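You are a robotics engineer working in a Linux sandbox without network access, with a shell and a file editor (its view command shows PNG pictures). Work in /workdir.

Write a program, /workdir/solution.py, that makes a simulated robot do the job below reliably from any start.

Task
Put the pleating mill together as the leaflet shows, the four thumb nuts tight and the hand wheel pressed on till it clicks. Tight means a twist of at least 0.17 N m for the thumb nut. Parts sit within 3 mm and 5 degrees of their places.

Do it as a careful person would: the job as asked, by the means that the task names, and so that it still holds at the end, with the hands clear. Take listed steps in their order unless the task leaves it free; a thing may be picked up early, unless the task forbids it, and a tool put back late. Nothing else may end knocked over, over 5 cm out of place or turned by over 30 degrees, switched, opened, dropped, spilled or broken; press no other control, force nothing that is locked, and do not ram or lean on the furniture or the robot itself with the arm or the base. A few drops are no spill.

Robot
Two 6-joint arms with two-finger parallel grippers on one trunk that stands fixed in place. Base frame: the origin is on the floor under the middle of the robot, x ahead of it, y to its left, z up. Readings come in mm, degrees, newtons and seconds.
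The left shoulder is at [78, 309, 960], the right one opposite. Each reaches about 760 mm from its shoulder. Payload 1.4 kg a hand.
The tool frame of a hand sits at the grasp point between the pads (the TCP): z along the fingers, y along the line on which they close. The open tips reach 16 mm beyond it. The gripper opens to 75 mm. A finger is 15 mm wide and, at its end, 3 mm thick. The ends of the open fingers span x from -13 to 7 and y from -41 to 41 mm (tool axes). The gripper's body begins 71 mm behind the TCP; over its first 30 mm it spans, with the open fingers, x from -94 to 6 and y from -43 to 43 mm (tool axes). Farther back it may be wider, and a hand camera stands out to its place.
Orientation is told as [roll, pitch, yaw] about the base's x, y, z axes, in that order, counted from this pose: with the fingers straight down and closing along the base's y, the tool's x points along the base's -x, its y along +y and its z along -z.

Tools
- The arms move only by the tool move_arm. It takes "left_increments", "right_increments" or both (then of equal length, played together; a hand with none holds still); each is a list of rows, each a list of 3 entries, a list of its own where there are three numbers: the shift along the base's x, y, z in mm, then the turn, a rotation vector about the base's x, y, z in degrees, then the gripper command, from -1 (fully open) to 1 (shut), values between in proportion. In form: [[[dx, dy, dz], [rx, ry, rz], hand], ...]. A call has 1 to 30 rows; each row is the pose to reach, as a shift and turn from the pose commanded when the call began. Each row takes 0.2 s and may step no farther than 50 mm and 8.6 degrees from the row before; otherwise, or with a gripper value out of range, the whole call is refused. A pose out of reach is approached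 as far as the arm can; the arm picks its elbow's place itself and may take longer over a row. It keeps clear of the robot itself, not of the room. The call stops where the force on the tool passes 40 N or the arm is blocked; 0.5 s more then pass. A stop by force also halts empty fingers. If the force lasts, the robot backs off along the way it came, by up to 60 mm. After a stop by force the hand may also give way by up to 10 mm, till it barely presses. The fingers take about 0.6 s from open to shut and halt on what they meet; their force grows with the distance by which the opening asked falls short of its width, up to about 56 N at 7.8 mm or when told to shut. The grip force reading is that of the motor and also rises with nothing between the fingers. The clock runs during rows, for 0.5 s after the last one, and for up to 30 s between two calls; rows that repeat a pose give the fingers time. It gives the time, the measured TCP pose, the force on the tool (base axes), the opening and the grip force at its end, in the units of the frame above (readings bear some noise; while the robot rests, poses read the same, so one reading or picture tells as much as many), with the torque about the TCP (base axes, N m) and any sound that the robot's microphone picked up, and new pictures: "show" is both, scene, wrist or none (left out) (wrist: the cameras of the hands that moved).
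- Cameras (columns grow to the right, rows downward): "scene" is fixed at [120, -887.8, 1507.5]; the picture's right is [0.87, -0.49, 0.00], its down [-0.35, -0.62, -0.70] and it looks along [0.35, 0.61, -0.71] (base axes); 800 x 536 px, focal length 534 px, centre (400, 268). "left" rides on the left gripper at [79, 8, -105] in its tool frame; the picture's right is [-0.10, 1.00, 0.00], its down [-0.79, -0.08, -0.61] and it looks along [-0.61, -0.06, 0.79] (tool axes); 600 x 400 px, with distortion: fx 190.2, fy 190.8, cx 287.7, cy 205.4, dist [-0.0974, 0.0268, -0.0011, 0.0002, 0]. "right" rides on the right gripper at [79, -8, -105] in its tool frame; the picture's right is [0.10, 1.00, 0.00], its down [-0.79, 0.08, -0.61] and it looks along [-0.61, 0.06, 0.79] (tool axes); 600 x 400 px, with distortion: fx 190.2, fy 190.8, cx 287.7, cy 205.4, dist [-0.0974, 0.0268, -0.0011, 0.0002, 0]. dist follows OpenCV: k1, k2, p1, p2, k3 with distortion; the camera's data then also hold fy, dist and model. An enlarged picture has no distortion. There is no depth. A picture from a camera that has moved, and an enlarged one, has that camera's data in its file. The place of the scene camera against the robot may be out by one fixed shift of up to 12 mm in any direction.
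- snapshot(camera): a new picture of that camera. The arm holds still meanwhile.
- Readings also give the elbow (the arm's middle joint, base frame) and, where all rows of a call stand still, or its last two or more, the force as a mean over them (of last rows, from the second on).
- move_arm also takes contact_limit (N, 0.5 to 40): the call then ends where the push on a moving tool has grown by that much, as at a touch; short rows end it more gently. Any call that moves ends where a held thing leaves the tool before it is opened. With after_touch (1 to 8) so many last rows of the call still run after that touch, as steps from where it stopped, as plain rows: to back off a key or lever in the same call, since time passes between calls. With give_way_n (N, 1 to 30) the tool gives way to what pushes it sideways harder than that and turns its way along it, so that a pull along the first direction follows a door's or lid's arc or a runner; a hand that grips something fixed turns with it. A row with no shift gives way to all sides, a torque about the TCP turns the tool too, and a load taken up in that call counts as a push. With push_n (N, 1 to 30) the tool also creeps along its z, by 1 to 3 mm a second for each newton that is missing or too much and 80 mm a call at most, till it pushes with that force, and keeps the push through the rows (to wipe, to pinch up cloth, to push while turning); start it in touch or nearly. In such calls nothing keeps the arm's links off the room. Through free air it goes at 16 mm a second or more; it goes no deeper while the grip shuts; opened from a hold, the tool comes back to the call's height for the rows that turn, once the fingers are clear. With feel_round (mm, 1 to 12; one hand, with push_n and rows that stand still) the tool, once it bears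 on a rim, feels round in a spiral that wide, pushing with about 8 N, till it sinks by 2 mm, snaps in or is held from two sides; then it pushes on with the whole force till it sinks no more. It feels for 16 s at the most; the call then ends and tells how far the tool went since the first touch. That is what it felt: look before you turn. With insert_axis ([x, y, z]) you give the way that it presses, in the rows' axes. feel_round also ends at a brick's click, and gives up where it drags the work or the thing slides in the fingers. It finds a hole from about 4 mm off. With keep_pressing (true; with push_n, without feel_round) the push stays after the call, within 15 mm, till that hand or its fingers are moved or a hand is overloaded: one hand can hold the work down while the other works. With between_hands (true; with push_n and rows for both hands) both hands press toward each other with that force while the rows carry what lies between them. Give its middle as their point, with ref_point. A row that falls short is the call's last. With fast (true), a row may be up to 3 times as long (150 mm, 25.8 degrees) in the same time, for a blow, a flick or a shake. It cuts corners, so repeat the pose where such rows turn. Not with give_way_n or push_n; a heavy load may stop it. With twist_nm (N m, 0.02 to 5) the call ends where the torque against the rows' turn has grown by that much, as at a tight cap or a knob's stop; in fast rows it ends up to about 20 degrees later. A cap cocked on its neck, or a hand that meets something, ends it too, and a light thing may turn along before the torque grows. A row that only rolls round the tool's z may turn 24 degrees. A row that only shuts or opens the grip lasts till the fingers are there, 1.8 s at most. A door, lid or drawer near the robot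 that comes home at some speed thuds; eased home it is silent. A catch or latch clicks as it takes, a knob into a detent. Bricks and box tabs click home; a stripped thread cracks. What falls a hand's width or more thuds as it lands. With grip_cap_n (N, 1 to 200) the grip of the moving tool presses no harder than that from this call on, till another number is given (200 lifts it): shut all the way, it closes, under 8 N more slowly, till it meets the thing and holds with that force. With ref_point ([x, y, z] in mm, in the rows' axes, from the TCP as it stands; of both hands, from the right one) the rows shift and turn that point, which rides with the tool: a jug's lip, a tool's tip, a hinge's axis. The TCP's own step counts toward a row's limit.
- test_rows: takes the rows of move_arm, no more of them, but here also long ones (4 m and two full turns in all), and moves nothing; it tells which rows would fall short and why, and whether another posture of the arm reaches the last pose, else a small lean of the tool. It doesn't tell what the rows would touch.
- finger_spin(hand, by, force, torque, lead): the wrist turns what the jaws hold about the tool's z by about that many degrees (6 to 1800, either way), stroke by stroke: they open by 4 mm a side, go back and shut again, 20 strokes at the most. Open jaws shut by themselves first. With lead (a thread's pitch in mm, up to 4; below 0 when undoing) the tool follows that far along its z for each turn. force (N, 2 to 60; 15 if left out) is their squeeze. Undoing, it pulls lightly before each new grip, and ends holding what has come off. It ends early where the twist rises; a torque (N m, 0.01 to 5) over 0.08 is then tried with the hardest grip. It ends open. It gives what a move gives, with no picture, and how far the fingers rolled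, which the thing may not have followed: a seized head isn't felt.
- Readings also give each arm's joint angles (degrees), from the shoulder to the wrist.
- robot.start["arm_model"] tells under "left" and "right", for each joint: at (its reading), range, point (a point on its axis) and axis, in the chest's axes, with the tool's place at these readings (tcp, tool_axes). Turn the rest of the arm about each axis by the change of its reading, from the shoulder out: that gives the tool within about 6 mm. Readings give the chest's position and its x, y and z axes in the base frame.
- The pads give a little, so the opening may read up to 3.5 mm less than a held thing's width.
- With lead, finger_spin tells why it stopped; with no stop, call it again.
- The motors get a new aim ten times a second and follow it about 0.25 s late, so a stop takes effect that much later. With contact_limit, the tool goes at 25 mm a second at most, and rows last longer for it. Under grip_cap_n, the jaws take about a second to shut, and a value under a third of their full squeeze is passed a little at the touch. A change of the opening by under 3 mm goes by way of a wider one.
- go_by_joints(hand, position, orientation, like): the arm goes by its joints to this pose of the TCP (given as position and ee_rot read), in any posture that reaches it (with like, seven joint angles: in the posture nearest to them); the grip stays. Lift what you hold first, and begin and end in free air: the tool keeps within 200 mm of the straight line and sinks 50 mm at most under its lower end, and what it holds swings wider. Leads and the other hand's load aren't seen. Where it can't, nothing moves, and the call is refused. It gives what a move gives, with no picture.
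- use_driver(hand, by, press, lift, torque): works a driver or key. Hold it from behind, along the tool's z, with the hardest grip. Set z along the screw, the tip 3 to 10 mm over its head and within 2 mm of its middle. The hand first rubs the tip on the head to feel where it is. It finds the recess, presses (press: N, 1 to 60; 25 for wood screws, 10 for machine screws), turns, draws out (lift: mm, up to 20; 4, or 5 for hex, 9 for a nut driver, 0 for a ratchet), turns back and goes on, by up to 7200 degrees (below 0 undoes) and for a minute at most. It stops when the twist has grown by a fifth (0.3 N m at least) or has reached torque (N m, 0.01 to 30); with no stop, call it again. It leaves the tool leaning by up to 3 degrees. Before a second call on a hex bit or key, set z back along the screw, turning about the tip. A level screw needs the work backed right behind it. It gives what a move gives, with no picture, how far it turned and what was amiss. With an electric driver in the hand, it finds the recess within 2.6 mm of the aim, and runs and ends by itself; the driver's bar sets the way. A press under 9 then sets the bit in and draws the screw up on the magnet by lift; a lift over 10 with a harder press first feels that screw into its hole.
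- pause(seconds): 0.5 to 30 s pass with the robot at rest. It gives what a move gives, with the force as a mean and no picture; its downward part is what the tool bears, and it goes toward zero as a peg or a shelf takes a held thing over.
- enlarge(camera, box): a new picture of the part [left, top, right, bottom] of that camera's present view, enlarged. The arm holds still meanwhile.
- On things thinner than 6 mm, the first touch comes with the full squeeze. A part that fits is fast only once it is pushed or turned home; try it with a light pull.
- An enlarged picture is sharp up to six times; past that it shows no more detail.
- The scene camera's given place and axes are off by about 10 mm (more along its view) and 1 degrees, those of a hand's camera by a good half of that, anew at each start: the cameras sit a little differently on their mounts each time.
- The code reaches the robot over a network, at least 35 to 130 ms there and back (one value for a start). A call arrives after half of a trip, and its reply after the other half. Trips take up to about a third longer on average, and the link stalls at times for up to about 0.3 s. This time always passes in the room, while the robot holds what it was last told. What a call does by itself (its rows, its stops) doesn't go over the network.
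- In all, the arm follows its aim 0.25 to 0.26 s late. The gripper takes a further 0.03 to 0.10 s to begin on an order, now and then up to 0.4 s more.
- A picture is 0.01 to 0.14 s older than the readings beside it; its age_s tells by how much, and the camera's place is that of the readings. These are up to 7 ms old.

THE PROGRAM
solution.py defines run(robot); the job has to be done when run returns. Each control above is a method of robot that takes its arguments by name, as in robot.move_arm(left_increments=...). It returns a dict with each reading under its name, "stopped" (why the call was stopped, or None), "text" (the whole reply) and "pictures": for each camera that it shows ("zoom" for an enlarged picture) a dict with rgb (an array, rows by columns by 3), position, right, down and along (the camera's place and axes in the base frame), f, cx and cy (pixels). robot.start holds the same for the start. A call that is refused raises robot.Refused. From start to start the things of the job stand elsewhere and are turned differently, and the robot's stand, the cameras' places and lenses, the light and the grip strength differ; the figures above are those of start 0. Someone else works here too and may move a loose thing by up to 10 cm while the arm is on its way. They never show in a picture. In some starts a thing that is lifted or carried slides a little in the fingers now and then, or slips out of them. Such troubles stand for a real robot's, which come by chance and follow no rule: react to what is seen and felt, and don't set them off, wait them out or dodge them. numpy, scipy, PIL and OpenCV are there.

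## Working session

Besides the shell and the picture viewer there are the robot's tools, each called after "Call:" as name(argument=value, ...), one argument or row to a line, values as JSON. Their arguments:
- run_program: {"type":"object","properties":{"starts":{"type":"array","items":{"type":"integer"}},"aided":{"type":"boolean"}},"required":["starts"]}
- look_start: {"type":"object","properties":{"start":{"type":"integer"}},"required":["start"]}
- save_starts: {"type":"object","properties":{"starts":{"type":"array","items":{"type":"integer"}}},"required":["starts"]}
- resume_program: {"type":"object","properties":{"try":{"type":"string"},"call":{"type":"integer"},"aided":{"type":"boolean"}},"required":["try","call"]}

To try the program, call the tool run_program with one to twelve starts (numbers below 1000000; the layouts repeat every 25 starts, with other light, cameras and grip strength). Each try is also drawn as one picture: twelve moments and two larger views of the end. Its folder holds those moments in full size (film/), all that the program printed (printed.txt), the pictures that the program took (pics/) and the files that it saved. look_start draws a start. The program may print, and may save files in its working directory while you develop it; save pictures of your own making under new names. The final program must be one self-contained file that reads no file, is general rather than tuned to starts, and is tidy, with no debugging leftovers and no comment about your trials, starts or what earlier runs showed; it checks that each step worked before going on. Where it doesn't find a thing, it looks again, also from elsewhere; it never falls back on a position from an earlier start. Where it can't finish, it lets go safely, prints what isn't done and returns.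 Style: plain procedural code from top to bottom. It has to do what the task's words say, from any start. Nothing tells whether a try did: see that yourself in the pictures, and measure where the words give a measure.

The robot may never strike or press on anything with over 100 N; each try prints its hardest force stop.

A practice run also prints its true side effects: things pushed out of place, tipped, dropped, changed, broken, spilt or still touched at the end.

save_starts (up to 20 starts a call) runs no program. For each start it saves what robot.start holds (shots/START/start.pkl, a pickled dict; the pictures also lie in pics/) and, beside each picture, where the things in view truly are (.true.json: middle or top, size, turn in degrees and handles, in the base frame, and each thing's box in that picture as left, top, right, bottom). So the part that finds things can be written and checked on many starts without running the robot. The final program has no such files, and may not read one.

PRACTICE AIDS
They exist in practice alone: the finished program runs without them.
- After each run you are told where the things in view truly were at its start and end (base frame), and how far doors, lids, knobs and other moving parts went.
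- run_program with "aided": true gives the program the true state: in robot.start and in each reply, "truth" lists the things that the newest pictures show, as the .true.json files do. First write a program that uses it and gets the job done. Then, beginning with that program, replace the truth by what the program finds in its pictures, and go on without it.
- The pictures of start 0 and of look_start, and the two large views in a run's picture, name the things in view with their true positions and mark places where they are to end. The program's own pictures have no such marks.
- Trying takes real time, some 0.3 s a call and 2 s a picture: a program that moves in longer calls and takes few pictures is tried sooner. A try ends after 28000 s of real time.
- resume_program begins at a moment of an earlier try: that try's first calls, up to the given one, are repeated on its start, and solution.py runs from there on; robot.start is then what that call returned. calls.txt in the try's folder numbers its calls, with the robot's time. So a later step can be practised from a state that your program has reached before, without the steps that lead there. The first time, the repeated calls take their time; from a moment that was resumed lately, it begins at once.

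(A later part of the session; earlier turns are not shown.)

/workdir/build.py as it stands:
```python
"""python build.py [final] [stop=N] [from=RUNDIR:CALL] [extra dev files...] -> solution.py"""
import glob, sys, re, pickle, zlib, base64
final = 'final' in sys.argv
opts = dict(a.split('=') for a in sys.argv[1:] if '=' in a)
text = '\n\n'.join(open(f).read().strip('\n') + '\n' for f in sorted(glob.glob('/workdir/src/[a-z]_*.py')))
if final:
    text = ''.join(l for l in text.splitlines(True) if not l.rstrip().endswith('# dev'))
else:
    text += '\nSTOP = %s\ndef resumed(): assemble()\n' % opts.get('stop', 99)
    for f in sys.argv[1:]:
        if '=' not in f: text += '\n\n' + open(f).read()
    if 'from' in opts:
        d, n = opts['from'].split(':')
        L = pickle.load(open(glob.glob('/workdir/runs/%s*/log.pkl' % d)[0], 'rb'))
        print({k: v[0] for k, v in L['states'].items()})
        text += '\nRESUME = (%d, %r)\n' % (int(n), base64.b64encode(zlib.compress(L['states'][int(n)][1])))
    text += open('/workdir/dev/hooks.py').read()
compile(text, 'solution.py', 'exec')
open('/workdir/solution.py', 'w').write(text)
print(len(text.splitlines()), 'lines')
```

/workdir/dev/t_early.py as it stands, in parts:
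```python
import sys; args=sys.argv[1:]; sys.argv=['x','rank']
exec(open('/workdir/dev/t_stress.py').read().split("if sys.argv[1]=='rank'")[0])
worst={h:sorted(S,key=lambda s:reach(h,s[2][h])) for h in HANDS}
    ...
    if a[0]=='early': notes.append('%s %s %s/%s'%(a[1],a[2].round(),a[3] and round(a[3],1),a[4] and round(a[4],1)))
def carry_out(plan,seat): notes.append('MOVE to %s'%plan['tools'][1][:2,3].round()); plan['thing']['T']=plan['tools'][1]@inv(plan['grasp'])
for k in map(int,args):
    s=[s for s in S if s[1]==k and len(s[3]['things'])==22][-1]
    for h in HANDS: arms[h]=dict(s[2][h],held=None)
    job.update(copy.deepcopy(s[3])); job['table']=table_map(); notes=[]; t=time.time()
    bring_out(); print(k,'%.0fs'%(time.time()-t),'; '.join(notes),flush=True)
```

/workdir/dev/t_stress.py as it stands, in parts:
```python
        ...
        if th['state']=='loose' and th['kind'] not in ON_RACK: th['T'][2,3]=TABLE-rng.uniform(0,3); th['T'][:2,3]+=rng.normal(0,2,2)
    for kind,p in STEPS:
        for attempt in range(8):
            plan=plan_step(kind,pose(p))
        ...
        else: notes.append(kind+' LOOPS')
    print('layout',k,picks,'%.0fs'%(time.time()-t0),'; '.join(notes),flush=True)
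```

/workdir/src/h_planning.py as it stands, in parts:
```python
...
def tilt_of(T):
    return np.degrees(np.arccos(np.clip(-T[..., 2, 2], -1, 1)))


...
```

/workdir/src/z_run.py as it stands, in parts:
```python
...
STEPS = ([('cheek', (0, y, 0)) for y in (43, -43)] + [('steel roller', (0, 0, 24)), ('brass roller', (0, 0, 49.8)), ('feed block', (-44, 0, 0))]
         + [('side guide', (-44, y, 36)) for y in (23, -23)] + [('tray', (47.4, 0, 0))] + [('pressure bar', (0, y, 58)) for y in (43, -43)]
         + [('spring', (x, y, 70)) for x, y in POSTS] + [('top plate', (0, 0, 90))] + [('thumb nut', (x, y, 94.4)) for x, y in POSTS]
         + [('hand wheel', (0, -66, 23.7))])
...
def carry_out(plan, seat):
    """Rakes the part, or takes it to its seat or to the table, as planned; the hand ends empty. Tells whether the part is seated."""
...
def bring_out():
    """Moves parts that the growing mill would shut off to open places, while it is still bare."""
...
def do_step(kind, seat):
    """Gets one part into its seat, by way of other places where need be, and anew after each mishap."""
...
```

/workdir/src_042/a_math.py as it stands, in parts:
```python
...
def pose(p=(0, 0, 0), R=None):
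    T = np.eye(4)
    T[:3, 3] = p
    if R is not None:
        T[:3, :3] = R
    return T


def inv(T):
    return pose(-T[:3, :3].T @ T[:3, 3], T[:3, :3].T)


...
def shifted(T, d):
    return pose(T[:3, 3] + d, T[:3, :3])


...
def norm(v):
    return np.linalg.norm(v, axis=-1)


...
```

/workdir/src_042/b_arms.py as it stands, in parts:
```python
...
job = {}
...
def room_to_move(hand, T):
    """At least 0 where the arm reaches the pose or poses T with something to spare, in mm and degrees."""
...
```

```bash
cd /workdir && python - <<'EOF'
s=open('dev/t_stress.py').read()
a=s.index("    for kind,p in STEPS:\n"); b=s.index("    print('layout'")
s=s[:a]+'''    def carry_out(plan,seat):
        th=plan['thing']; kind=th['kind']; tag='EARLY ' if seat is None else ''
        if 'shift' in plan:
            notes.append('%s%s rake %d'%(tag,kind,norm(plan['shift']))); th['T']=shifted(th['T'],0.5*plan['shift']); return False
        rooms=[round(room_to_move(plan['hand'],T)) for T in plan['tools']]
        if plan['cost']>24 or min(rooms)<8 or tag: notes.append('%s%s %s c%.0f rooms%s tilts%s'%(tag,kind,'DIR' if 'place' in plan else 'askew' if plan['askew'] else 'rel',plan['cost'],rooms,[round(tilt_of(T)) for T in plan['tools']]))
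        if 'place' in plan: th.update(T=job['mill']@seat,state='placed',seat=seat); return True
        relays.append(kind); th.update(T=plan['tools'][1]@inv(plan['grasp']),relays=th.get('relays',0)+1); return False
    def forget(th): notes.append('%s NO PLAN %s'%(th['kind'],th['T'][:2,3].round())); th.update(T=job['mill']@pose([0,0,-50]),state='placed',seat=pose())
    def find_again(): pass
    relays=[]; bring_out()
    for kind,p in STEPS: do_step(kind,pose(p))
    notes.append('%d relays'%len(relays))
'''+s[b:]
open('dev/t_stress.py','w').write(s)
EOF
export OMP_NUM_THREADS=1 OPENBLAS_NUM_THREADS=1 && (timeout 570 python dev/t_stress.py 1 0 1 2 3 4 5 6 7 8 9 > /tmp/s1.txt 2>&1 & timeout 570 python dev/t_stress.py 2 10 11 12 13 14 15 16 17 18 19 > /tmp/s2.txt 2>&1; wait); cat /tmp/s1.txt /tmp/s2.txt | cut -c1-420
```

```text
layout 0 [1 2] 58s EARLY thumb nut rel c19 rooms[15, 52] tilts[44, 44]; thumb nut DIR c25 rooms[2, 58] tilts[48, 48]; 7 relays
layout 1 [2 3] 45s EARLY pressure bar askew c17 rooms[24, 80] tilts[36, 36]; 6 relays
layout 2 [1 1] 57s EARLY pressure bar rake 65; EARLY pressure bar askew c28 rooms[12, 111] tilts[44, 44]; 8 relays
layout 3 [3 1] 38s EARLY thumb nut rel c14 rooms[11, 62] tilts[40, 40]; 4 relays
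layout 4 [2 0] 46s 3 relays
layout 5 [0 1] 51s 5 relays
layout 6 [3 3] 46s 6 relays
layout 7 [1 1] 45s pressure bar askew c27 rooms[7, 70] tilts[52, 52]; 5 relays
layout 8 [2 0] 42s 3 relays
layout 9 [1 1] 42s EARLY spring rel c13 rooms[15, 59] tilts[44, 44]; 7 relays
layout 10 [3 1] 46s 4 relays
layout 11 [1 3] 48s 8 relays
layout 12 [1 3] 39s 3 relays
layout 13 [1 2] 41s 7 relays
layout 14 [0 1] 47s thumb nut DIR c17 rooms[6, 33] tilts[36, 36]; 3 relays
layout 15 [1 0] 46s 3 relays
layout 16 [2 0] 66s thumb nut rake 25; thumb nut rake 65; 5 relays
layout 17 [3 1] 50s 4 relays
layout 18 [2 3] 46s 3 relays
layout 19 [3 3] 36s 5 relays
```

```bash
cd /workdir && python build.py && cp -r src src_045
```

```text
2513 lines
```

Call:
run_program(
  starts=[20,21,22,23,24,325,327,330,313,328,301,309],
)

```text
start 20: the program ran to its end; ended at 1974 s after 1240 calls; force stops 0; side effects: none; picture: runs/045_start20/film.png
truly, at the start (base frame, mm): steel roller middle [570.0, -264.0, 743.0], turned 31.0 degrees; brass roller middle [618.0, -233.0, 745.0], turned 26.0 degrees; slotted cheek middle [671.0, 118.0, 749.0], turned -49.0 degrees; pressure bar middle [326.0, 222.0, 726.0], turned -37.0 degrees; side guide middle [371.0, 110.0, 728.0], turned -39.0 degrees; slotted cheek middle [602.0, -108.0, 749.0], turned 177.0 degrees; pressure bar middle [660.0, 15.0, 726.0], turned -3.0 degrees; side guide middle [493.0, 328.0, 728.0], turned 176.0 degrees; feed block middle [448.0, 28.0, 738.0], turned -88.0 degrees; catch tray middle [570.0, -467.0, 731.0], turned -175.0 degrees; top plate middle [434.0, -434.0, 732.0], turned 89.0 degrees; die spring middle [554.0, 66.0, 730.0], turned 49.0 degrees; die spring middle [391.0, 228.0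, 730.0], turned -84.0 degrees; die spring middle [441.0, 84.0, 730.0], turned 134.0 degrees; die spring middle [448.0, 321.0, 730.0], turned -105.0 degrees; hand wheel middle [510.0, -284.0, 747.0], turned 137.0 degrees
truly, at the end (base frame, mm): steel roller middle [505.0, -87.0, 756.0], turned 0.0 degrees; brass roller middle [505.0, -79.0, 782.0], turned 0.0 degrees; slotted cheek middle [505.0, -123.0, 761.0], turned -90.0 degrees; pressure bar middle [504.0, -37.0, 795.0], turned -90.0 degrees; side guide middle [461.0, -103.0, 776.0], turned -90.0 degrees; slotted cheek middle [505.0, -37.0, 761.0], turned -90.0 degrees; pressure bar middle [505.0, -124.0, 795.0], turned -90.0 degrees; side guide middle [461.0, -57.0, 776.0], turned 90.0 degrees; feed block middle [461.0, -80.0, 750.0], turned -90.0 degrees; catch tray middle [552.0, -79.0, 743.0], turned -90.0 degrees; top plate middle [506.0, -80.0, 834.0], turned 90.0 degrees; die spring middle [479.0, -123.0, 811.0], turned -86.0 degrees; die spring middle [531.0, -124.0, 811.0], turned 106.0 degrees; die spring middle [531.0, -37.0, 811.0], turned 164.0 degrees; die spring middle [479.0, -37.0, 811.0], turned -82.0 degrees; hand wheel middle [504.0, -146.0, 756.0], turned 180.0 degrees
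The mill is put together: the nuts are tight and the wheel has clicked on.
wall 2563 cpu 178 views 362

start 21: the program ran to its end; ended at 1693 s after 1001 calls; force stops 1, the hardest at 43 N; side effects: none; picture: runs/045_start21/film.png
truly, at the start (base frame, mm): steel roller middle [551.0, -378.0, 743.0], turned 6.0 degrees; brass roller middle [608.0, -369.0, 745.0], turned 1.0 degrees; slotted cheek middle [532.0, 91.0, 749.0], turned -154.0 degrees; pressure bar middle [661.0, -191.0, 726.0], turned -69.0 degrees; side guide middle [371.0, 8.0, 728.0], turned 118.0 degrees; slotted cheek middle [347.0, -120.0, 749.0], turned -166.0 degrees; pressure bar middle [465.0, 183.0, 726.0], turned -44.0 degrees; side guide middle [466.0, 84.0, 728.0], turned 59.0 degrees; feed block middle [658.0, -11.0, 738.0], turned -141.0 degrees; catch tray middle [483.0, -479.0, 731.0], turned -16.0 degrees; top plate middle [369.0, -445.0, 732.0], turned 103.0 degrees; die spring middle [449.0, 267.0, 730.0], turned -100.0 degrees; die spring middle [490.0, -285.0, 730.0], turned 4.0 degrees; die spring middle [552.0, 15.0, 730.0], turned 147.0 degrees; die spring middle [439.0, 3.0, 730.0], turned -144.0 degrees; hand wheel middle [488.0, -372.0, 747.0], turned 113.0 degrees
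truly, at the end (base frame, mm): steel roller middle [506.0, -137.0, 756.0], turned 180.0 degrees; brass roller middle [505.0, -130.0, 782.0], turned 0.0 degrees; slotted cheek middle [505.0, -173.0, 761.0], turned 90.0 degrees; pressure bar middle [504.0, -87.0, 795.0], turned -90.0 degrees; side guide middle [460.0, -153.0, 776.0], turned 91.0 degrees; slotted cheek middle [506.0, -87.0, 761.0], turned 90.0 degrees; pressure bar middle [505.0, -174.0, 795.0], turned -90.0 degrees; side guide middle [461.0, -107.0, 776.0], turned 90.0 degrees; feed block middle [461.0, -130.0, 750.0], turned -90.0 degrees; catch tray middle [552.0, -129.0, 743.0], turned 90.0 degrees; top plate middle [505.0, -131.0, 834.0], turned 90.0 degrees; die spring middle [479.0, -173.0, 811.0], turned 119.0 degrees; die spring middle [531.0, -87.0, 811.0], turned -3.0 degrees; die spring middle [479.0, -87.0, 811.0], turned 76.0 degrees; die spring middle [531.0, -173.0, 811.0], turned -3.0 degrees; hand wheel middle [488.0, -371.0, 747.0], turned 2.0 degrees
Not done: thumb nut, hand wheel
wall 2241 cpu 162 views 318

start 22: the program ran to its end; ended at 1945 s after 1205 calls; force stops 0; side effects: none; picture: runs/045_start22/film.png
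truly, at the start (base frame, mm): steel roller middle [501.0, -254.0, 743.0], turned -3.0 degrees; brass roller middle [559.0, -254.0, 745.0], turned -8.0 degrees; slotted cheek middle [346.0, 285.0, 749.0], turned -62.0 degrees; pressure bar middle [486.0, 26.0, 726.0], turned 84.0 degrees; side guide middle [463.0, 135.0, 728.0], turned -78.0 degrees; slotted cheek middle [477.0, 255.0, 749.0], turned 156.0 degrees; pressure bar middle [610.0, 79.0, 726.0], turned -178.0 degrees; side guide middle [547.0, 93.0, 728.0], turned 139.0 degrees; feed block middle [556.0, 172.0, 738.0], turned 159.0 degrees; catch tray middle [739.0, -351.0, 731.0], turned 55.0 degrees; top plate middle [464.0, -409.0, 732.0], turned 74.0 degrees; die spring middle [367.0, 20.0, 730.0], turned 137.0 degrees; die spring middle [422.0, 15.0, 730.0], turned 17.0 degrees; die spring middle [385.0, 106.0, 730.0], turned 58.0 degrees; die spring middle [515.0, 340.0, 730.0], turned 156.0 degrees; hand wheel middle [440.0, -238.0, 747.0], turned 104.0 degrees
truly, at the end (base frame, mm): steel roller middle [505.0, -87.0, 756.0], turned 0.0 degrees; brass roller middle [505.0, -79.0, 782.0], turned 0.0 degrees; slotted cheek middle [505.0, -37.0, 761.0], turned -90.0 degrees; pressure bar middle [504.0, -37.0, 795.0], turned 90.0 degrees; side guide middle [461.0, -57.0, 776.0], turned -90.0 degrees; slotted cheek middle [505.0, -124.0, 761.0], turned -90.0 degrees; pressure bar middle [505.0, -124.0, 795.0], turned -90.0 degrees; side guide middle [460.0, -103.0, 776.0], turned 89.0 degrees; feed block middle [461.0, -80.0, 750.0], turned 90.0 degrees; catch tray middle [552.0, -80.0, 743.0], turned 90.0 degrees; top plate middle [504.0, -81.0, 834.0], turned -90.0 degrees; die spring middle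 [531.0, -123.0, 811.0], turned -98.0 degrees; die spring middle [531.0, -37.0, 811.0], turned 34.0 degrees; die spring middle [479.0, -37.0, 811.0], turned 39.0 degrees; die spring middle [479.0, -123.0, 811.0], turned 98.0 degrees; hand wheel middle [504.0, -145.0, 756.0], turned 180.0 degrees
The mill is put together: the nuts are tight and the wheel has clicked on.
wall 2638 cpu 252 views 393

start 23: the program ran to its end; ended at 1732 s after 1052 calls; force stops 0; side effects: none; picture: runs/045_start23/film.png
truly, at the start (base frame, mm): steel roller middle [595.0, -358.0, 743.0], turned 22.0 degrees; brass roller middle [648.0, -335.0, 745.0], turned 17.0 degrees; slotted cheek middle [622.0, -37.0, 749.0], turned -22.0 degrees; pressure bar middle [531.0, 105.0, 726.0], turned 8.0 degrees; side guide middle [671.0, 30.0, 728.0], turned -14.0 degrees; slotted cheek middle [497.0, 0.0, 749.0], turned 112.0 degrees; pressure bar middle [576.0, 83.0, 726.0], turned 177.0 degrees; side guide middle [370.0, -72.0, 728.0], turned -173.0 degrees; feed block middle [403.0, 65.0, 738.0], turned -124.0 degrees; catch tray middle [577.0, -575.0, 731.0], turned 122.0 degrees; top plate middle [423.0, -485.0, 732.0], turned -77.0 degrees; die spring middle [328.0, 87.0, 730.0], turned -57.0 degrees; die spring middle [341.0, -249.0, 730.0], turned 82.0 degrees; die spring middle [415.0, -39.0, 730.0], turned 175.0 degrees; die spring middle [381.0, -3.0, 730.0], turned 162.0 degrees; hand wheel middle [533.0, -369.0, 747.0], turned 128.0 degrees
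truly, at the end (base frame, mm): steel roller middle [506.0, -188.0, 756.0], turned -180.0 degrees; brass roller middle [505.0, -180.0, 782.0], turned 0.0 degrees; slotted cheek middle [505.0, -223.0, 761.0], turned -90.0 degrees; pressure bar middle [504.0, -137.0, 795.0], turned 91.0 degrees; side guide middle [461.0, -203.0, 776.0], turned -89.0 degrees; slotted cheek middle [505.0, -137.0, 761.0], turned 90.0 degrees; pressure bar middle [505.0, -223.0, 795.0], turned 90.0 degrees; side guide middle [461.0, -157.0, 776.0], turned 90.0 degrees; feed block middle [461.0, -181.0, 750.0], turned -90.0 degrees; catch tray middle [552.0, -180.0, 743.0], turned 89.0 degrees; top plate middle [506.0, -179.0, 834.0], turned 90.0 degrees; die spring middle [531.0, -223.0, 811.0], turned 51.0 degrees; die spring middle [479.0, -137.0, 811.0], turned -159.0 degrees; die spring middle [478.0, -223.0, 811.0], turned -53.0 degrees; die spring middle [531.0, -137.0, 811.0], turned -41.0 degrees; hand wheel middle [533.0, -369.0, 747.0], turned 17.0 degrees
Not done: thumb nut, hand wheel
wall 2311 cpu 160 views 332

start 24: the program ran to its end; ended at 1972 s after 1205 calls; force stops 0; side effects: none; picture: runs/045_start24/film.png
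truly, at the start (base frame, mm): steel roller middle [582.0, -384.0, 743.0], turned -5.0 degrees; brass roller middle [640.0, -386.0, 745.0], turned -10.0 degrees; slotted cheek middle [440.0, 169.0, 749.0], turned -101.0 degrees; pressure bar middle [409.0, -45.0, 726.0], turned 166.0 degrees; side guide middle [371.0, 127.0, 728.0], turned -169.0 degrees; slotted cheek middle [653.0, 21.0, 749.0], turned 129.0 degrees; pressure bar middle [647.0, -205.0, 726.0], turned 135.0 degrees; side guide middle [362.0, -126.0, 728.0], turned -45.0 degrees; feed block middle [534.0, 166.0, 738.0], turned 90.0 degrees; catch tray middle [585.0, -534.0, 731.0], turned -58.0 degrees; top plate middle [423.0, -387.0, 732.0], turned 96.0 degrees; die spring middle [352.0, 236.0, 730.0], turned 104.0 degrees; die spring middle [459.0, -39.0, 730.0], turned 45.0 degrees; die spring middle [496.0, -279.0, 730.0], turned 40.0 degrees; die spring middle [453.0, 226.0, 730.0], turned -118.0 degrees; hand wheel middle [521.0, -366.0, 747.0], turned 102.0 degrees
truly, at the end (base frame, mm): steel roller middle [505.0, -187.0, 756.0], turned 0.0 degrees; brass roller middle [505.0, -179.0, 782.0], turned 180.0 degrees; slotted cheek middle [506.0, -137.0, 761.0], turned 90.0 degrees; pressure bar middle [504.0, -137.0, 795.0], turned 90.0 degrees; side guide middle [461.0, -157.0, 776.0], turned 90.0 degrees; slotted cheek middle [505.0, -223.0, 761.0], turned 90.0 degrees; pressure bar middle [504.0, -223.0, 795.0], turned 90.0 degrees; side guide middle [461.0, -204.0, 776.0], turned -90.0 degrees; feed block middle [461.0, -180.0, 750.0], turned -90.0 degrees; catch tray middle [552.0, -181.0, 743.0], turned 90.0 degrees; top plate middle [505.0, -181.0, 834.0], turned 90.0 degrees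; die spring middle [479.0, -137.0, 811.0], turned 55.0 degrees; die spring middle [531.0, -138.0, 811.0], turned -143.0 degrees; die spring middle [531.0, -223.0, 811.0], turned -160.0 degrees; die spring middle [478.0, -223.0, 811.0], turned -169.0 degrees; hand wheel middle [505.0, -246.0, 756.0], turned -1.0 degrees
The mill is put together: the nuts are tight and the wheel has clicked on.
wall 2649 cpu 187 views 372

start 325: the program ran to its end; ended at 2000 s after 1249 calls; force stops 0; side effects: none; picture: runs/045_start325/film.png
truly, at the start (base frame, mm): steel roller middle [501.0, -353.0, 743.0], turned -16.0 degrees; brass roller middle [557.0, -366.0, 745.0], turned -21.0 degrees; slotted cheek middle [637.0, -11.0, 749.0], turned -7.0 degrees; pressure bar middle [405.0, 146.0, 726.0], turned -106.0 degrees; side guide middle [538.0, 26.0, 728.0], turned 81.0 degrees; slotted cheek middle [667.0, -287.0, 749.0], turned -125.0 degrees; pressure bar middle [534.0, 195.0, 726.0], turned 101.0 degrees; side guide middle [496.0, -46.0, 728.0], turned 127.0 degrees; feed block middle [630.0, 142.0, 738.0], turned 72.0 degrees; catch tray middle [523.0, -493.0, 731.0], turned 77.0 degrees; top plate middle [452.0, -626.0, 732.0], turned -73.0 degrees; die spring middle [386.0, 17.0, 730.0], turned -152.0 degrees; die spring middle [403.0, 99.0, 730.0], turned -146.0 degrees; die spring middle [427.0, -217.0, 730.0], turned 162.0 degrees; die spring middle [453.0, 198.0, 730.0], turned 54.0 degrees; hand wheel middle [445.0, -323.0, 747.0], turned 91.0 degrees
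truly, at the end (base frame, mm): steel roller middle [556.0, -189.0, 756.0], turned 0.0 degrees; brass roller middle [556.0, -180.0, 782.0], turned 0.0 degrees; slotted cheek middle [555.0, -224.0, 761.0], turned -90.0 degrees; pressure bar middle [554.0, -137.0, 795.0], turned 90.0 degrees; side guide middle [511.0, -204.0, 776.0], turned 90.0 degrees; slotted cheek middle [556.0, -137.0, 761.0], turned -90.0 degrees; pressure bar middle [555.0, -223.0, 795.0], turned -89.0 degrees; side guide middle [511.0, -157.0, 776.0], turned 89.0 degrees; feed block middle [511.0, -180.0, 750.0], turned 90.0 degrees; catch tray middle [602.0, -180.0, 743.0], turned -90.0 degrees; top plate middle [554.0, -181.0, 834.0], turned -90.0 degrees; die spring middle [529.0, -137.0, 811.0], turned -113.0 degrees; die spring middle [580.0, -223.0, 811.0], turned 87.0 degrees; die spring middle [581.0, -137.0, 811.0], turned -132.0 degrees; die spring middle [529.0, -223.0, 811.0], turned -160.0 degrees; hand wheel middle [555.0, -248.0, 756.0], turned 0.0 degrees
The mill is put together: the nuts are tight and the wheel has clicked on.
wall 2677 cpu 200 views 367

start 327: the program ran to its end; ended at 1036 s after 582 calls; force stops 0; side effects: mil bar0 on the floor; picture: runs/045_start327/film.png
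truly, at the start (base frame, mm): steel roller middle [556.0, -385.0, 743.0], turned 9.0 degrees; brass roller middle [612.0, -373.0, 745.0], turned 4.0 degrees; slotted cheek middle [357.0, -249.0, 749.0], turned -86.0 degrees; pressure bar middle [346.0, -162.0, 726.0], turned 47.0 degrees; side guide middle [626.0, -6.0, 728.0], turned 20.0 degrees; slotted cheek middle [393.0, -62.0, 749.0], turned 60.0 degrees; pressure bar middle [703.0, -88.0, 726.0], turned 16.0 degrees; side guide middle [477.0, 208.0, 728.0], turned -123.0 degrees; feed block middle [479.0, 35.0, 738.0], turned -139.0 degrees; catch tray middle [602.0, -589.0, 731.0], turned 78.0 degrees; top plate middle [410.0, -562.0, 732.0], turned -28.0 degrees; die spring middle [455.0, -36.0, 730.0], turned 98.0 degrees; die spring middle [527.0, 102.0, 730.0], turned 115.0 degrees; die spring middle [382.0, 5.0, 730.0], turned 175.0 degrees; die spring middle [340.0, 88.0, 730.0], turned -164.0 degrees; hand wheel middle [493.0, -382.0, 747.0], turned 115.0 degrees
truly, at the end (base frame, mm): steel roller middle [506.0, -187.0, 756.0], turned 180.0 degrees; brass roller middle [505.0, -181.0, 782.0], turned 0.0 degrees; slotted cheek middle [505.0, -224.0, 761.0], turned -90.0 degrees; pressure bar middle [303.0, -166.0, 6.0], turned -116.0 degrees; side guide middle [461.0, -203.0, 776.0], turned 89.0 degrees; slotted cheek middle [506.0, -137.0, 761.0], turned 90.0 degrees; pressure bar middle [677.0, -95.0, 726.0], turned 18.0 degrees; side guide middle [461.0, -157.0, 776.0], turned 90.0 degrees; feed block middle [461.0, -181.0, 750.0], turned 90.0 degrees; catch tray middle [552.0, -180.0, 743.0], turned -90.0 degrees; top plate middle [410.0, -562.0, 732.0], turned -28.0 degrees; die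 spring middle [455.0, -36.0, 730.0], turned 98.0 degrees; die spring middle [527.0, 102.0, 730.0], turned 115.0 degrees; die spring middle [382.0, 5.0, 730.0], turned 175.0 degrees; die spring middle [340.0, 88.0, 730.0], turned -164.0 degrees; hand wheel middle [492.0, -381.0, 747.0], turned 6.0 degrees
Not done: pressure bar, pressure bar, spring, spring, spring, spring, top plate, thumb nut, thumb nut, thumb nut, thumb nut, hand wheel
wall 1480 cpu 230 views 225

start 330: the program ran to its end; ended at 3282 s after 1129 calls; force stops 0; side effects: none; picture: runs/045_start330/film.png
truly, at the start (base frame, mm): steel roller middle [547.0, -386.0, 743.0], turned -14.0 degrees; brass roller middle [603.0, -398.0, 745.0], turned -19.0 degrees; slotted cheek middle [666.0, -57.0, 749.0], turned -180.0 degrees; pressure bar middle [556.0, 7.0, 726.0], turned -1.0 degrees; side guide middle [416.0, 218.0, 728.0], turned 173.0 degrees; slotted cheek middle [614.0, 68.0, 749.0], turned 91.0 degrees; pressure bar middle [499.0, 143.0, 726.0], turned -38.0 degrees; side guide middle [515.0, 249.0, 728.0], turned -26.0 degrees; feed block middle [597.0, 181.0, 738.0], turned -24.0 degrees; catch tray middle [551.0, -547.0, 731.0], turned 85.0 degrees; top plate middle [373.0, -540.0, 732.0], turned -97.0 degrees; die spring middle [459.0, -15.0, 730.0], turned -176.0 degrees; die spring middle [481.0, -260.0, 730.0], turned 101.0 degrees; die spring middle [354.0, 160.0, 730.0], turned -179.0 degrees; die spring middle [399.0, 60.0, 730.0], turned -59.0 degrees; hand wheel middle [490.0, -358.0, 747.0], turned 92.0 degrees
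truly, at the end (base frame, mm): steel roller middle [547.0, -386.0, 743.0], turned -15.0 degrees; brass roller middle [603.0, -398.0, 745.0], turned -19.0 degrees; slotted cheek middle [457.0, -283.0, 741.0], turned -119.0 degrees; pressure bar middle [556.0, 7.0, 726.0], turned -1.0 degrees; side guide middle [416.0, 218.0, 728.0], turned 173.0 degrees; slotted cheek middle [505.0, -87.0, 761.0], turned 90.0 degrees; pressure bar middle [499.0, 143.0, 726.0], turned -38.0 degrees; side guide middle [515.0, 249.0, 728.0], turned -26.0 degrees; feed block middle [553.0, 98.0, 738.0], turned -29.0 degrees; catch tray middle [551.0, -547.0, 731.0], turned 85.0 degrees; top plate middle [373.0, -540.0, 732.0], turned -97.0 degrees; die spring middle [459.0, -15.0, 730.0], turned -176.0 degrees; die spring middle [481.0, -262.0, 730.0], turned 101.0 degrees; die spring middle [354.0, 160.0, 730.0], turned -179.0 degrees; die spring middle [399.0, 60.0, 730.0], turned -59.0 degrees; hand wheel middle [490.0, -358.0, 747.0], turned 92.0 degrees
Not done: cheek, steel roller, brass roller, feed block, side guide, side guide, tray, pressure bar, pressure bar, spring, spring, spring, spring, top plate, thumb nut, thumb nut, thumb nut, thumb nut, hand wheel
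wall 5604 cpu 2543 views 789

start 313: the program ran to its end; ended at 1807 s after 1127 calls; force stops 0; side effects: none; picture: runs/045_start313/film.png
truly, at the start (base frame, mm): steel roller middle [559.0, -377.0, 743.0], turned 21.0 degrees; brass roller middle [612.0, -354.0, 745.0], turned 16.0 degrees; slotted cheek middle [615.0, 170.0, 749.0], turned -155.0 degrees; pressure bar middle [678.0, -132.0, 726.0], turned -28.0 degrees; side guide middle [453.0, 233.0, 728.0], turned 44.0 degrees; slotted cheek middle [692.0, 236.0, 749.0], turned -99.0 degrees; pressure bar middle [578.0, -28.0, 726.0], turned -111.0 degrees; side guide middle [508.0, 27.0, 728.0], turned 111.0 degrees; feed block middle [486.0, 100.0, 738.0], turned 160.0 degrees; catch tray middle [374.0, -395.0, 731.0], turned 5.0 degrees; top plate middle [416.0, -532.0, 732.0], turned -131.0 degrees; die spring middle [388.0, 249.0, 730.0], turned 115.0 degrees; die spring middle [361.0, -102.0, 730.0], turned 101.0 degrees; die spring middle [323.0, -3.0, 730.0], turned 72.0 degrees; die spring middle [492.0, -18.0, 730.0], turned -156.0 degrees; hand wheel middle [496.0, -387.0, 747.0], turned 127.0 degrees
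truly, at the end (base frame, mm): steel roller middle [505.0, -137.0, 756.0], turned -180.0 degrees; brass roller middle [505.0, -129.0, 782.0], turned 0.0 degrees; slotted cheek middle [505.0, -87.0, 761.0], turned -90.0 degrees; pressure bar middle [504.0, -173.0, 795.0], turned -90.0 degrees; side guide middle [461.0, -153.0, 776.0], turned -90.0 degrees; slotted cheek middle [505.0, -173.0, 761.0], turned 90.0 degrees; pressure bar middle [504.0, -87.0, 795.0], turned -90.0 degrees; side guide middle [460.0, -108.0, 776.0], turned 90.0 degrees; feed block middle [461.0, -131.0, 750.0], turned 90.0 degrees; catch tray middle [552.0, -130.0, 743.0], turned 90.0 degrees; top plate middle [506.0, -131.0, 834.0], turned -90.0 degrees; die spring middle [479.0, -173.0, 811.0], turned 83.0 degrees; die spring middle [531.0, -87.0, 811.0], turned 92.0 degrees; die spring middle [531.0, -173.0, 811.0], turned 11.0 degrees; die spring middle [479.0, -87.0, 811.0], turned -167.0 degrees; hand wheel middle [505.0, -196.0, 756.0], turned 0.0 degrees
The mill is put together: the nuts are tight and the wheel has clicked on.
wall 2418 cpu 184 views 347

start 328: the program ran to its end; ended at 1831 s after 1148 calls; force stops 0; side effects: none; picture: runs/045_start328/film.png
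truly, at the start (base frame, mm): steel roller middle [534.0, -268.0, 743.0], turned -9.0 degrees; brass roller middle [591.0, -275.0, 745.0], turned -14.0 degrees; slotted cheek middle [458.0, 289.0, 749.0], turned -67.0 degrees; pressure bar middle [476.0, 121.0, 726.0], turned 63.0 degrees; side guide middle [390.0, 231.0, 728.0], turned -87.0 degrees; slotted cheek middle [650.0, -109.0, 749.0], turned 121.0 degrees; pressure bar middle [576.0, 121.0, 726.0], turned -140.0 degrees; side guide middle [383.0, 156.0, 728.0], turned 178.0 degrees; feed block middle [636.0, 236.0, 738.0], turned -138.0 degrees; catch tray middle [681.0, -443.0, 731.0], turned 26.0 degrees; top plate middle [356.0, -126.0, 732.0], turned -9.0 degrees; die spring middle [458.0, 236.0, 730.0], turned 178.0 degrees; die spring middle [550.0, 37.0, 730.0], turned 26.0 degrees; die spring middle [453.0, 28.0, 730.0], turned -8.0 degrees; die spring middle [410.0, 49.0, 730.0], turned 127.0 degrees; hand wheel middle [475.0, -246.0, 747.0], turned 98.0 degrees
truly, at the end (base frame, mm): steel roller middle [505.0, -87.0, 756.0], turned -9.0 degrees; brass roller middle [505.0, -79.0, 782.0], turned 180.0 degrees; slotted cheek middle [506.0, -37.0, 761.0], turned -90.0 degrees; pressure bar middle [505.0, -37.0, 795.0], turned 90.0 degrees; side guide middle [461.0, -103.0, 776.0], turned -91.0 degrees; slotted cheek middle [505.0, -123.0, 761.0], turned 90.0 degrees; pressure bar middle [505.0, -124.0, 795.0], turned 90.0 degrees; side guide middle [460.0, -58.0, 776.0], turned 90.0 degrees; feed block middle [461.0, -80.0, 750.0], turned -90.0 degrees; catch tray middle [552.0, -79.0, 743.0], turned -90.0 degrees; top plate middle [506.0, -80.0, 834.0], turned -90.0 degrees; die spring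 middle [479.0, -37.0, 811.0], turned -127.0 degrees; die spring middle [479.0, -123.0, 811.0], turned 38.0 degrees; die spring middle [531.0, -123.0, 811.0], turned -18.0 degrees; die spring middle [531.0, -37.0, 811.0], turned -144.0 degrees; hand wheel middle [505.0, -145.0, 756.0], turned 180.0 degrees
The mill is put together: the nuts are tight and the wheel has clicked on.
wall 2489 cpu 167 views 329

start 301: the program ran to its end; ended at 1895 s after 1141 calls; force stops 0; side effects: none; picture: runs/045_start301/film.png
truly, at the start (base frame, mm): steel roller middle [614.0, -340.0, 743.0], turned 14.0 degrees; brass roller middle [669.0, -325.0, 745.0], turned 9.0 degrees; slotted cheek middle [578.0, 142.0, 749.0], turned -101.0 degrees; pressure bar middle [653.0, -207.0, 726.0], turned -144.0 degrees; side guide middle [477.0, -11.0, 728.0], turned -95.0 degrees; slotted cheek middle [370.0, -134.0, 749.0], turned 102.0 degrees; pressure bar middle [552.0, -43.0, 726.0], turned 108.0 degrees; side guide middle [435.0, 48.0, 728.0], turned 134.0 degrees; feed block middle [657.0, 24.0, 738.0], turned -115.0 degrees; catch tray middle [535.0, -470.0, 731.0], turned -92.0 degrees; top plate middle [447.0, -583.0, 732.0], turned -103.0 degrees; die spring middle [532.0, 62.0, 730.0], turned -128.0 degrees; die spring middle [497.0, 224.0, 730.0], turned -172.0 degrees; die spring middle [341.0, -240.0, 730.0], turned -82.0 degrees; die spring middle [332.0, -77.0, 730.0], turned 60.0 degrees; hand wheel middle [550.0, -342.0, 747.0], turned 120.0 degrees
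truly, at the end (base frame, mm): steel roller middle [505.0, -187.0, 756.0], turned 0.0 degrees; brass roller middle [505.0, -180.0, 782.0], turned 0.0 degrees; slotted cheek middle [505.0, -224.0, 761.0], turned 90.0 degrees; pressure bar middle [505.0, -224.0, 795.0], turned -90.0 degrees; side guide middle [461.0, -203.0, 776.0], turned -90.0 degrees; slotted cheek middle [505.0, -138.0, 761.0], turned 90.0 degrees; pressure bar middle [504.0, -138.0, 795.0], turned 90.0 degrees; side guide middle [461.0, -158.0, 776.0], turned 90.0 degrees; feed block middle [461.0, -180.0, 750.0], turned -90.0 degrees; catch tray middle [552.0, -179.0, 743.0], turned 90.0 degrees; top plate middle [504.0, -181.0, 834.0], turned -90.0 degrees; die spring middle [479.0, -137.0, 811.0], turned -171.0 degrees; die spring middle [478.0, -223.0, 811.0], turned 44.0 degrees; die spring middle [531.0, -223.0, 811.0], turned 26.0 degrees; die spring middle [531.0, -137.0, 811.0], turned 29.0 degrees; hand wheel middle [504.0, -246.0, 756.0], turned 0.0 degrees
The mill is put together: the nuts are tight and the wheel has clicked on.
wall 2536 cpu 173 views 366

start 309: the program ran to its end; ended at 1982 s after 1212 calls; force stops 0; side effects: none; picture: runs/045_start309/film.png
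truly, at the start (base frame, mm): steel roller middle [528.0, -317.0, 743.0], turned 21.0 degrees; brass roller middle [581.0, -294.0, 745.0], turned 16.0 degrees; slotted cheek middle [398.0, 153.0, 749.0], turned -169.0 degrees; pressure bar middle [489.0, 141.0, 726.0], turned -157.0 degrees; side guide middle [661.0, 40.0, 728.0], turned 66.0 degrees; slotted cheek middle [687.0, -149.0, 749.0], turned -111.0 degrees; pressure bar middle [539.0, 342.0, 726.0], turned -97.0 degrees; side guide middle [545.0, 226.0, 728.0], turned -96.0 degrees; feed block middle [671.0, 187.0, 738.0], turned -1.0 degrees; catch tray middle [400.0, -495.0, 731.0], turned -158.0 degrees; top plate middle [353.0, -325.0, 732.0], turned 100.0 degrees; die spring middle [440.0, 291.0, 730.0], turned -154.0 degrees; die spring middle [340.0, 59.0, 730.0], turned 118.0 degrees; die spring middle [648.0, -25.0, 730.0], turned 39.0 degrees; die spring middle [405.0, 289.0, 730.0], turned -113.0 degrees; hand wheel middle [465.0, -327.0, 747.0], turned 127.0 degrees
truly, at the end (base frame, mm): steel roller middle [506.0, -87.0, 756.0], turned -180.0 degrees; brass roller middle [506.0, -80.0, 782.0], turned 0.0 degrees; slotted cheek middle [506.0, -37.0, 761.0], turned 90.0 degrees; pressure bar middle [504.0, -123.0, 795.0], turned 90.0 degrees; side guide middle [461.0, -103.0, 776.0], turned 90.0 degrees; slotted cheek middle [506.0, -123.0, 761.0], turned -90.0 degrees; pressure bar middle [504.0, -37.0, 795.0], turned -90.0 degrees; side guide middle [461.0, -57.0, 776.0], turned -90.0 degrees; feed block middle [461.0, -81.0, 750.0], turned -90.0 degrees; catch tray middle [553.0, -80.0, 743.0], turned -91.0 degrees; top plate middle [506.0, -79.0, 834.0], turned 90.0 degrees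; die spring middle [480.0, -37.0, 811.0], turned 157.0 degrees; die spring middle [531.0, -38.0, 811.0], turned 19.0 degrees; die spring middle [479.0, -123.0, 811.0], turned -100.0 degrees; die spring middle [531.0, -124.0, 811.0], turned 148.0 degrees; hand wheel middle [505.0, -145.0, 756.0], turned 0.0 degrees
The mill is put together: the nuts are tight and the wheel has clicked on.
wall 2731 cpu 191 views 359
```

```bash
cd /workdir && for s in 21 23; do echo == $s; grep -v ' down \| mill \| held \| ready ' runs/045_start$s/say.txt | tail -34 | cut -c1-190; done
```

```text
== 21
1523 c906 v302 ON [ 0.8  -0.3  -0.49  0.11 -0.36  0.14] [0.98 0.46]
1531 c908 v302 stroke 108.00
1538 c913 v304 SITS thumb nut [-0.08 -0.08  7.51 -0.03  0.01 -0.  ] 0.35 82
1547 c916 v304 turned 7.51 215.24 [-0.2, 0.25, 0.04] 49.90 21.20
1554 c921 v306 SITS thumb nut [ 0.06  0.02  7.02 -0.03  0.02  0.  ] 0.30 82
1563 c924 v306 turned 7.02 215.23 [-0.17, -0.14, 0.02] 51.50 22.40
1575 c929 v306 turned 6.27 215.41 [-0.19, 0.11, 0.05] 52.00 22.70
1587 c934 v306 turned 5.52 215.21 [-0.04, 0.03, 0.09] 52.20 22.60
1599 c939 v306 turned 4.77 215.14 [-0.19, 0.0, 0.03] 51.70 21.60
1605 c944 v308 SITS thumb nut [ 0.04  0.05  4.29 -0.06  0.04  0.  ] 0.35 82
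1612 c947 v308 turned 4.29 215.22 [-0.17, -0.12, 0.03] 48.60 21.90
1624 c952 v308 turned 3.55 215.03 [0.0, -0.03, 0.11] 52.20 22.60
1637 c957 v308 turned 2.80 213.12 [0.13, -0.37, 0.22] 52.00 22.80
1644 c962 v308 !! move_arm stopped in row 3 (right hand): the torque grew by the amount asked; the commanded pose is now the measured one None
1646 c962 v308 STOPPED stopped in row 3 (right hand): the torque grew by the amount asked; the commanded pose is now the measured one
1646 c962 v308 turned 2.06 9.92 [0.0, 0.01, -0.13] 49.60 21.50
1649 c967 v310 SITS thumb nut [ 0.04  0.01  1.57 -0.05  0.02 -0.  ] 0.36 82
1652 c970 v310 !! move_arm stopped in row 6 (right hand): the torque grew by the amount asked; the commanded pose is now the measured one None
1655 c970 v310 STOPPED stopped in row 6 (right hand): the torque grew by the amount asked; the commanded pose is now the measured one
1655 c970 v310 turned 1.57 10.30 [-0.02, -0.18, -0.07] 46.70 21.10
1658 c975 v312 SITS thumb nut [-0.09 -0.06  1.64 -0.01 -0.02  0.  ] 0.36 82
1661 c978 v312 !! move_arm stopped in row 7 (right hand): the torque grew by the amount asked; the commanded pose is now the measured one None
1664 c978 v312 STOPPED stopped in row 7 (right hand): the torque grew by the amount asked; the commanded pose is now the measured one
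1664 c978 v312 turned 1.64 10.51 [0.01, 0.02, -0.1] 46.70 21.40
1667 c983 v314 SITS thumb nut [-0.05 -0.04  1.54 -0.03 -0.01 -0.  ] 0.37 82
1670 c986 v314 !! move_arm stopped in row 7 (right hand): the torque grew by the amount asked; the commanded pose is now the measured one None
1673 c986 v314 STOPPED stopped in row 7 (right hand): the torque grew by the amount asked; the commanded pose is now the measured one
1673 c986 v314 turned 1.54 10.92 [0.13, -0.06, -0.06] 46.50 21.30
1676 c991 v316 SITS thumb nut [-0.02  0.    1.56 -0.06  0.01  0.  ] 0.36 82
1679 c994 v316 !! move_arm stopped in row 7 (right hand): the torque grew by the amount asked; the commanded pose is now the measured one None
1682 c994 v316 STOPPED stopped in row 7 (right hand): the torque grew by the amount asked; the commanded pose is now the measured one
1682 c994 v316 turned 1.56 11.61 [0.11, -0.23, -0.09] 46.60 21.00
1683 c995 v316 opened [ 0.22  1.28 -0.02]
1687 c999 v318 SITS thumb nut [ 0.14  0.07  2.78 -0.03  0.09  0.  ] 0.34 82
== 23
1569 c955 v316 ON [ 0.74 -0.79  0.48 -0.09 -0.19  0.  ] [0.7]
1577 c957 v316 stroke 110.00
1583 c962 v318 SITS thumb nut [-0.12 -0.17  7.99  0.04 -0.09  0.  ] 0.39 82
1594 c966 v318 turned 7.99 219.29 [0.02, -0.03, 0.03] 60.20 23.00
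1600 c971 v320 SITS thumb nut [-0.01  0.05  7.57 -0.02 -0.02  0.  ] 0.39 82
1610 c975 v320 turned 7.57 219.77 [-0.06, -0.07, -0.02] 59.60 22.50
1622 c980 v320 turned 6.81 219.36 [0.02, -0.08, 0.05] 53.60 21.20
1634 c985 v320 turned 6.05 219.18 [0.07, 0.01, 0.02] 54.70 21.50
1646 c990 v320 turned 5.29 218.98 [-0.01, -0.3, 0.01] 56.80 21.50
1652 c995 v322 SITS thumb nut [-0.05 -0.03  4.24  0.    0.01 -0.  ] 0.35 82
1659 c998 v322 turned 4.24 219.18 [0.02, -0.34, 0.08] 59.50 22.50
1670 c1003 v322 turned 3.48 219.48 [-0.1, 0.15, 0.07] 59.90 22.50
1682 c1008 v322 turned 2.71 218.37 [-0.08, -0.26, 0.18] 59.30 22.90
1690 c1013 v322 !! move_arm stopped in row 3 (right hand): the torque grew by the amount asked; the commanded pose is now the measured one None
1691 c1013 v322 STOPPED stopped in row 3 (right hand): the torque grew by the amount asked; the commanded pose is now the measured one
1691 c1013 v322 turned 1.96 5.56 [-0.24, 0.29, -0.1] 60.10 22.20
1694 c1018 v324 SITS thumb nut [ 0.06  0.06  2.05 -0.03  0.02 -0.  ] 0.34 82
1697 c1021 v324 !! move_arm stopped in row 4 (right hand): the torque grew by the amount asked; the commanded pose is now the measured one None
1698 c1021 v324 STOPPED stopped in row 4 (right hand): the torque grew by the amount asked; the commanded pose is now the measured one
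1698 c1021 v324 turned 2.05 1.46 [-0.13, 0.27, -0.11] 59.40 22.70
1702 c1026 v326 SITS thumb nut [ 0.02 -0.01  1.6   0.   -0.01  0.  ] 0.37 82
1704 c1029 v326 !! move_arm stopped in row 3 (right hand): the torque grew by the amount asked; the commanded pose is now the measured one None
1706 c1029 v326 STOPPED stopped in row 3 (right hand): the torque grew by the amount asked; the commanded pose is now the measured one
1706 c1029 v326 turned 1.60 0.45 [-0.07, 0.38, -0.12] 60.00 22.50
1709 c1034 v328 SITS thumb nut [ 0.03  0.04  1.79 -0.01  0.04  0.  ] 0.37 82
1712 c1037 v328 !! move_arm stopped in row 3 (right hand): the torque grew by the amount asked; the commanded pose is now the measured one None
1713 c1037 v328 STOPPED stopped in row 3 (right hand): the torque grew by the amount asked; the commanded pose is now the measured one
1713 c1037 v328 turned 1.79 0.36 [0.0, 0.09, -0.02] 59.60 22.40
1717 c1042 v330 SITS thumb nut [ 0.   -0.07  1.53  0.01 -0.01 -0.  ] 0.39 82
1719 c1045 v330 !! move_arm stopped in row 3 (right hand): the torque grew by the amount asked; the commanded pose is now the measured one None
1720 c1045 v330 STOPPED stopped in row 3 (right hand): the torque grew by the amount asked; the commanded pose is now the measured one
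1720 c1045 v330 turned 1.53 0.46 [-0.03, 0.01, -0.03] 60.30 22.70
1722 c1046 v330 opened [-0.   0.1 -0.3]
1725 c1050 v332 SITS thumb nut [-0.15 -0.13  2.58  0.07 -0.1  -0.  ] 0.35 82
```

```bash
cd /workdir; ls; wc -l src/*.py; ls runs | tail -15
```

```text
build.py
dev
ls_truth.py
pics
runs
shots
solution.py
src
src_035
src_038
src_042
src_045
start0
    84 src/a_math.py
   219 src/b_arms.py
    72 src/c_shapes.py
   179 src/d_vision.py
   190 src/e_parts.py
   200 src/f_calibration.py
   240 src/g_finding.py
   483 src/h_planning.py
   468 src/i_handling.py
   146 src/j_fastening.py
   153 src/z_run.py
  2434 total
044_start300
044_start302
044_start305
045_start20
045_start21
045_start22
045_start23
045_start24
045_start301
045_start309
045_start313
045_start325
045_start327
045_start328
045_start330
```

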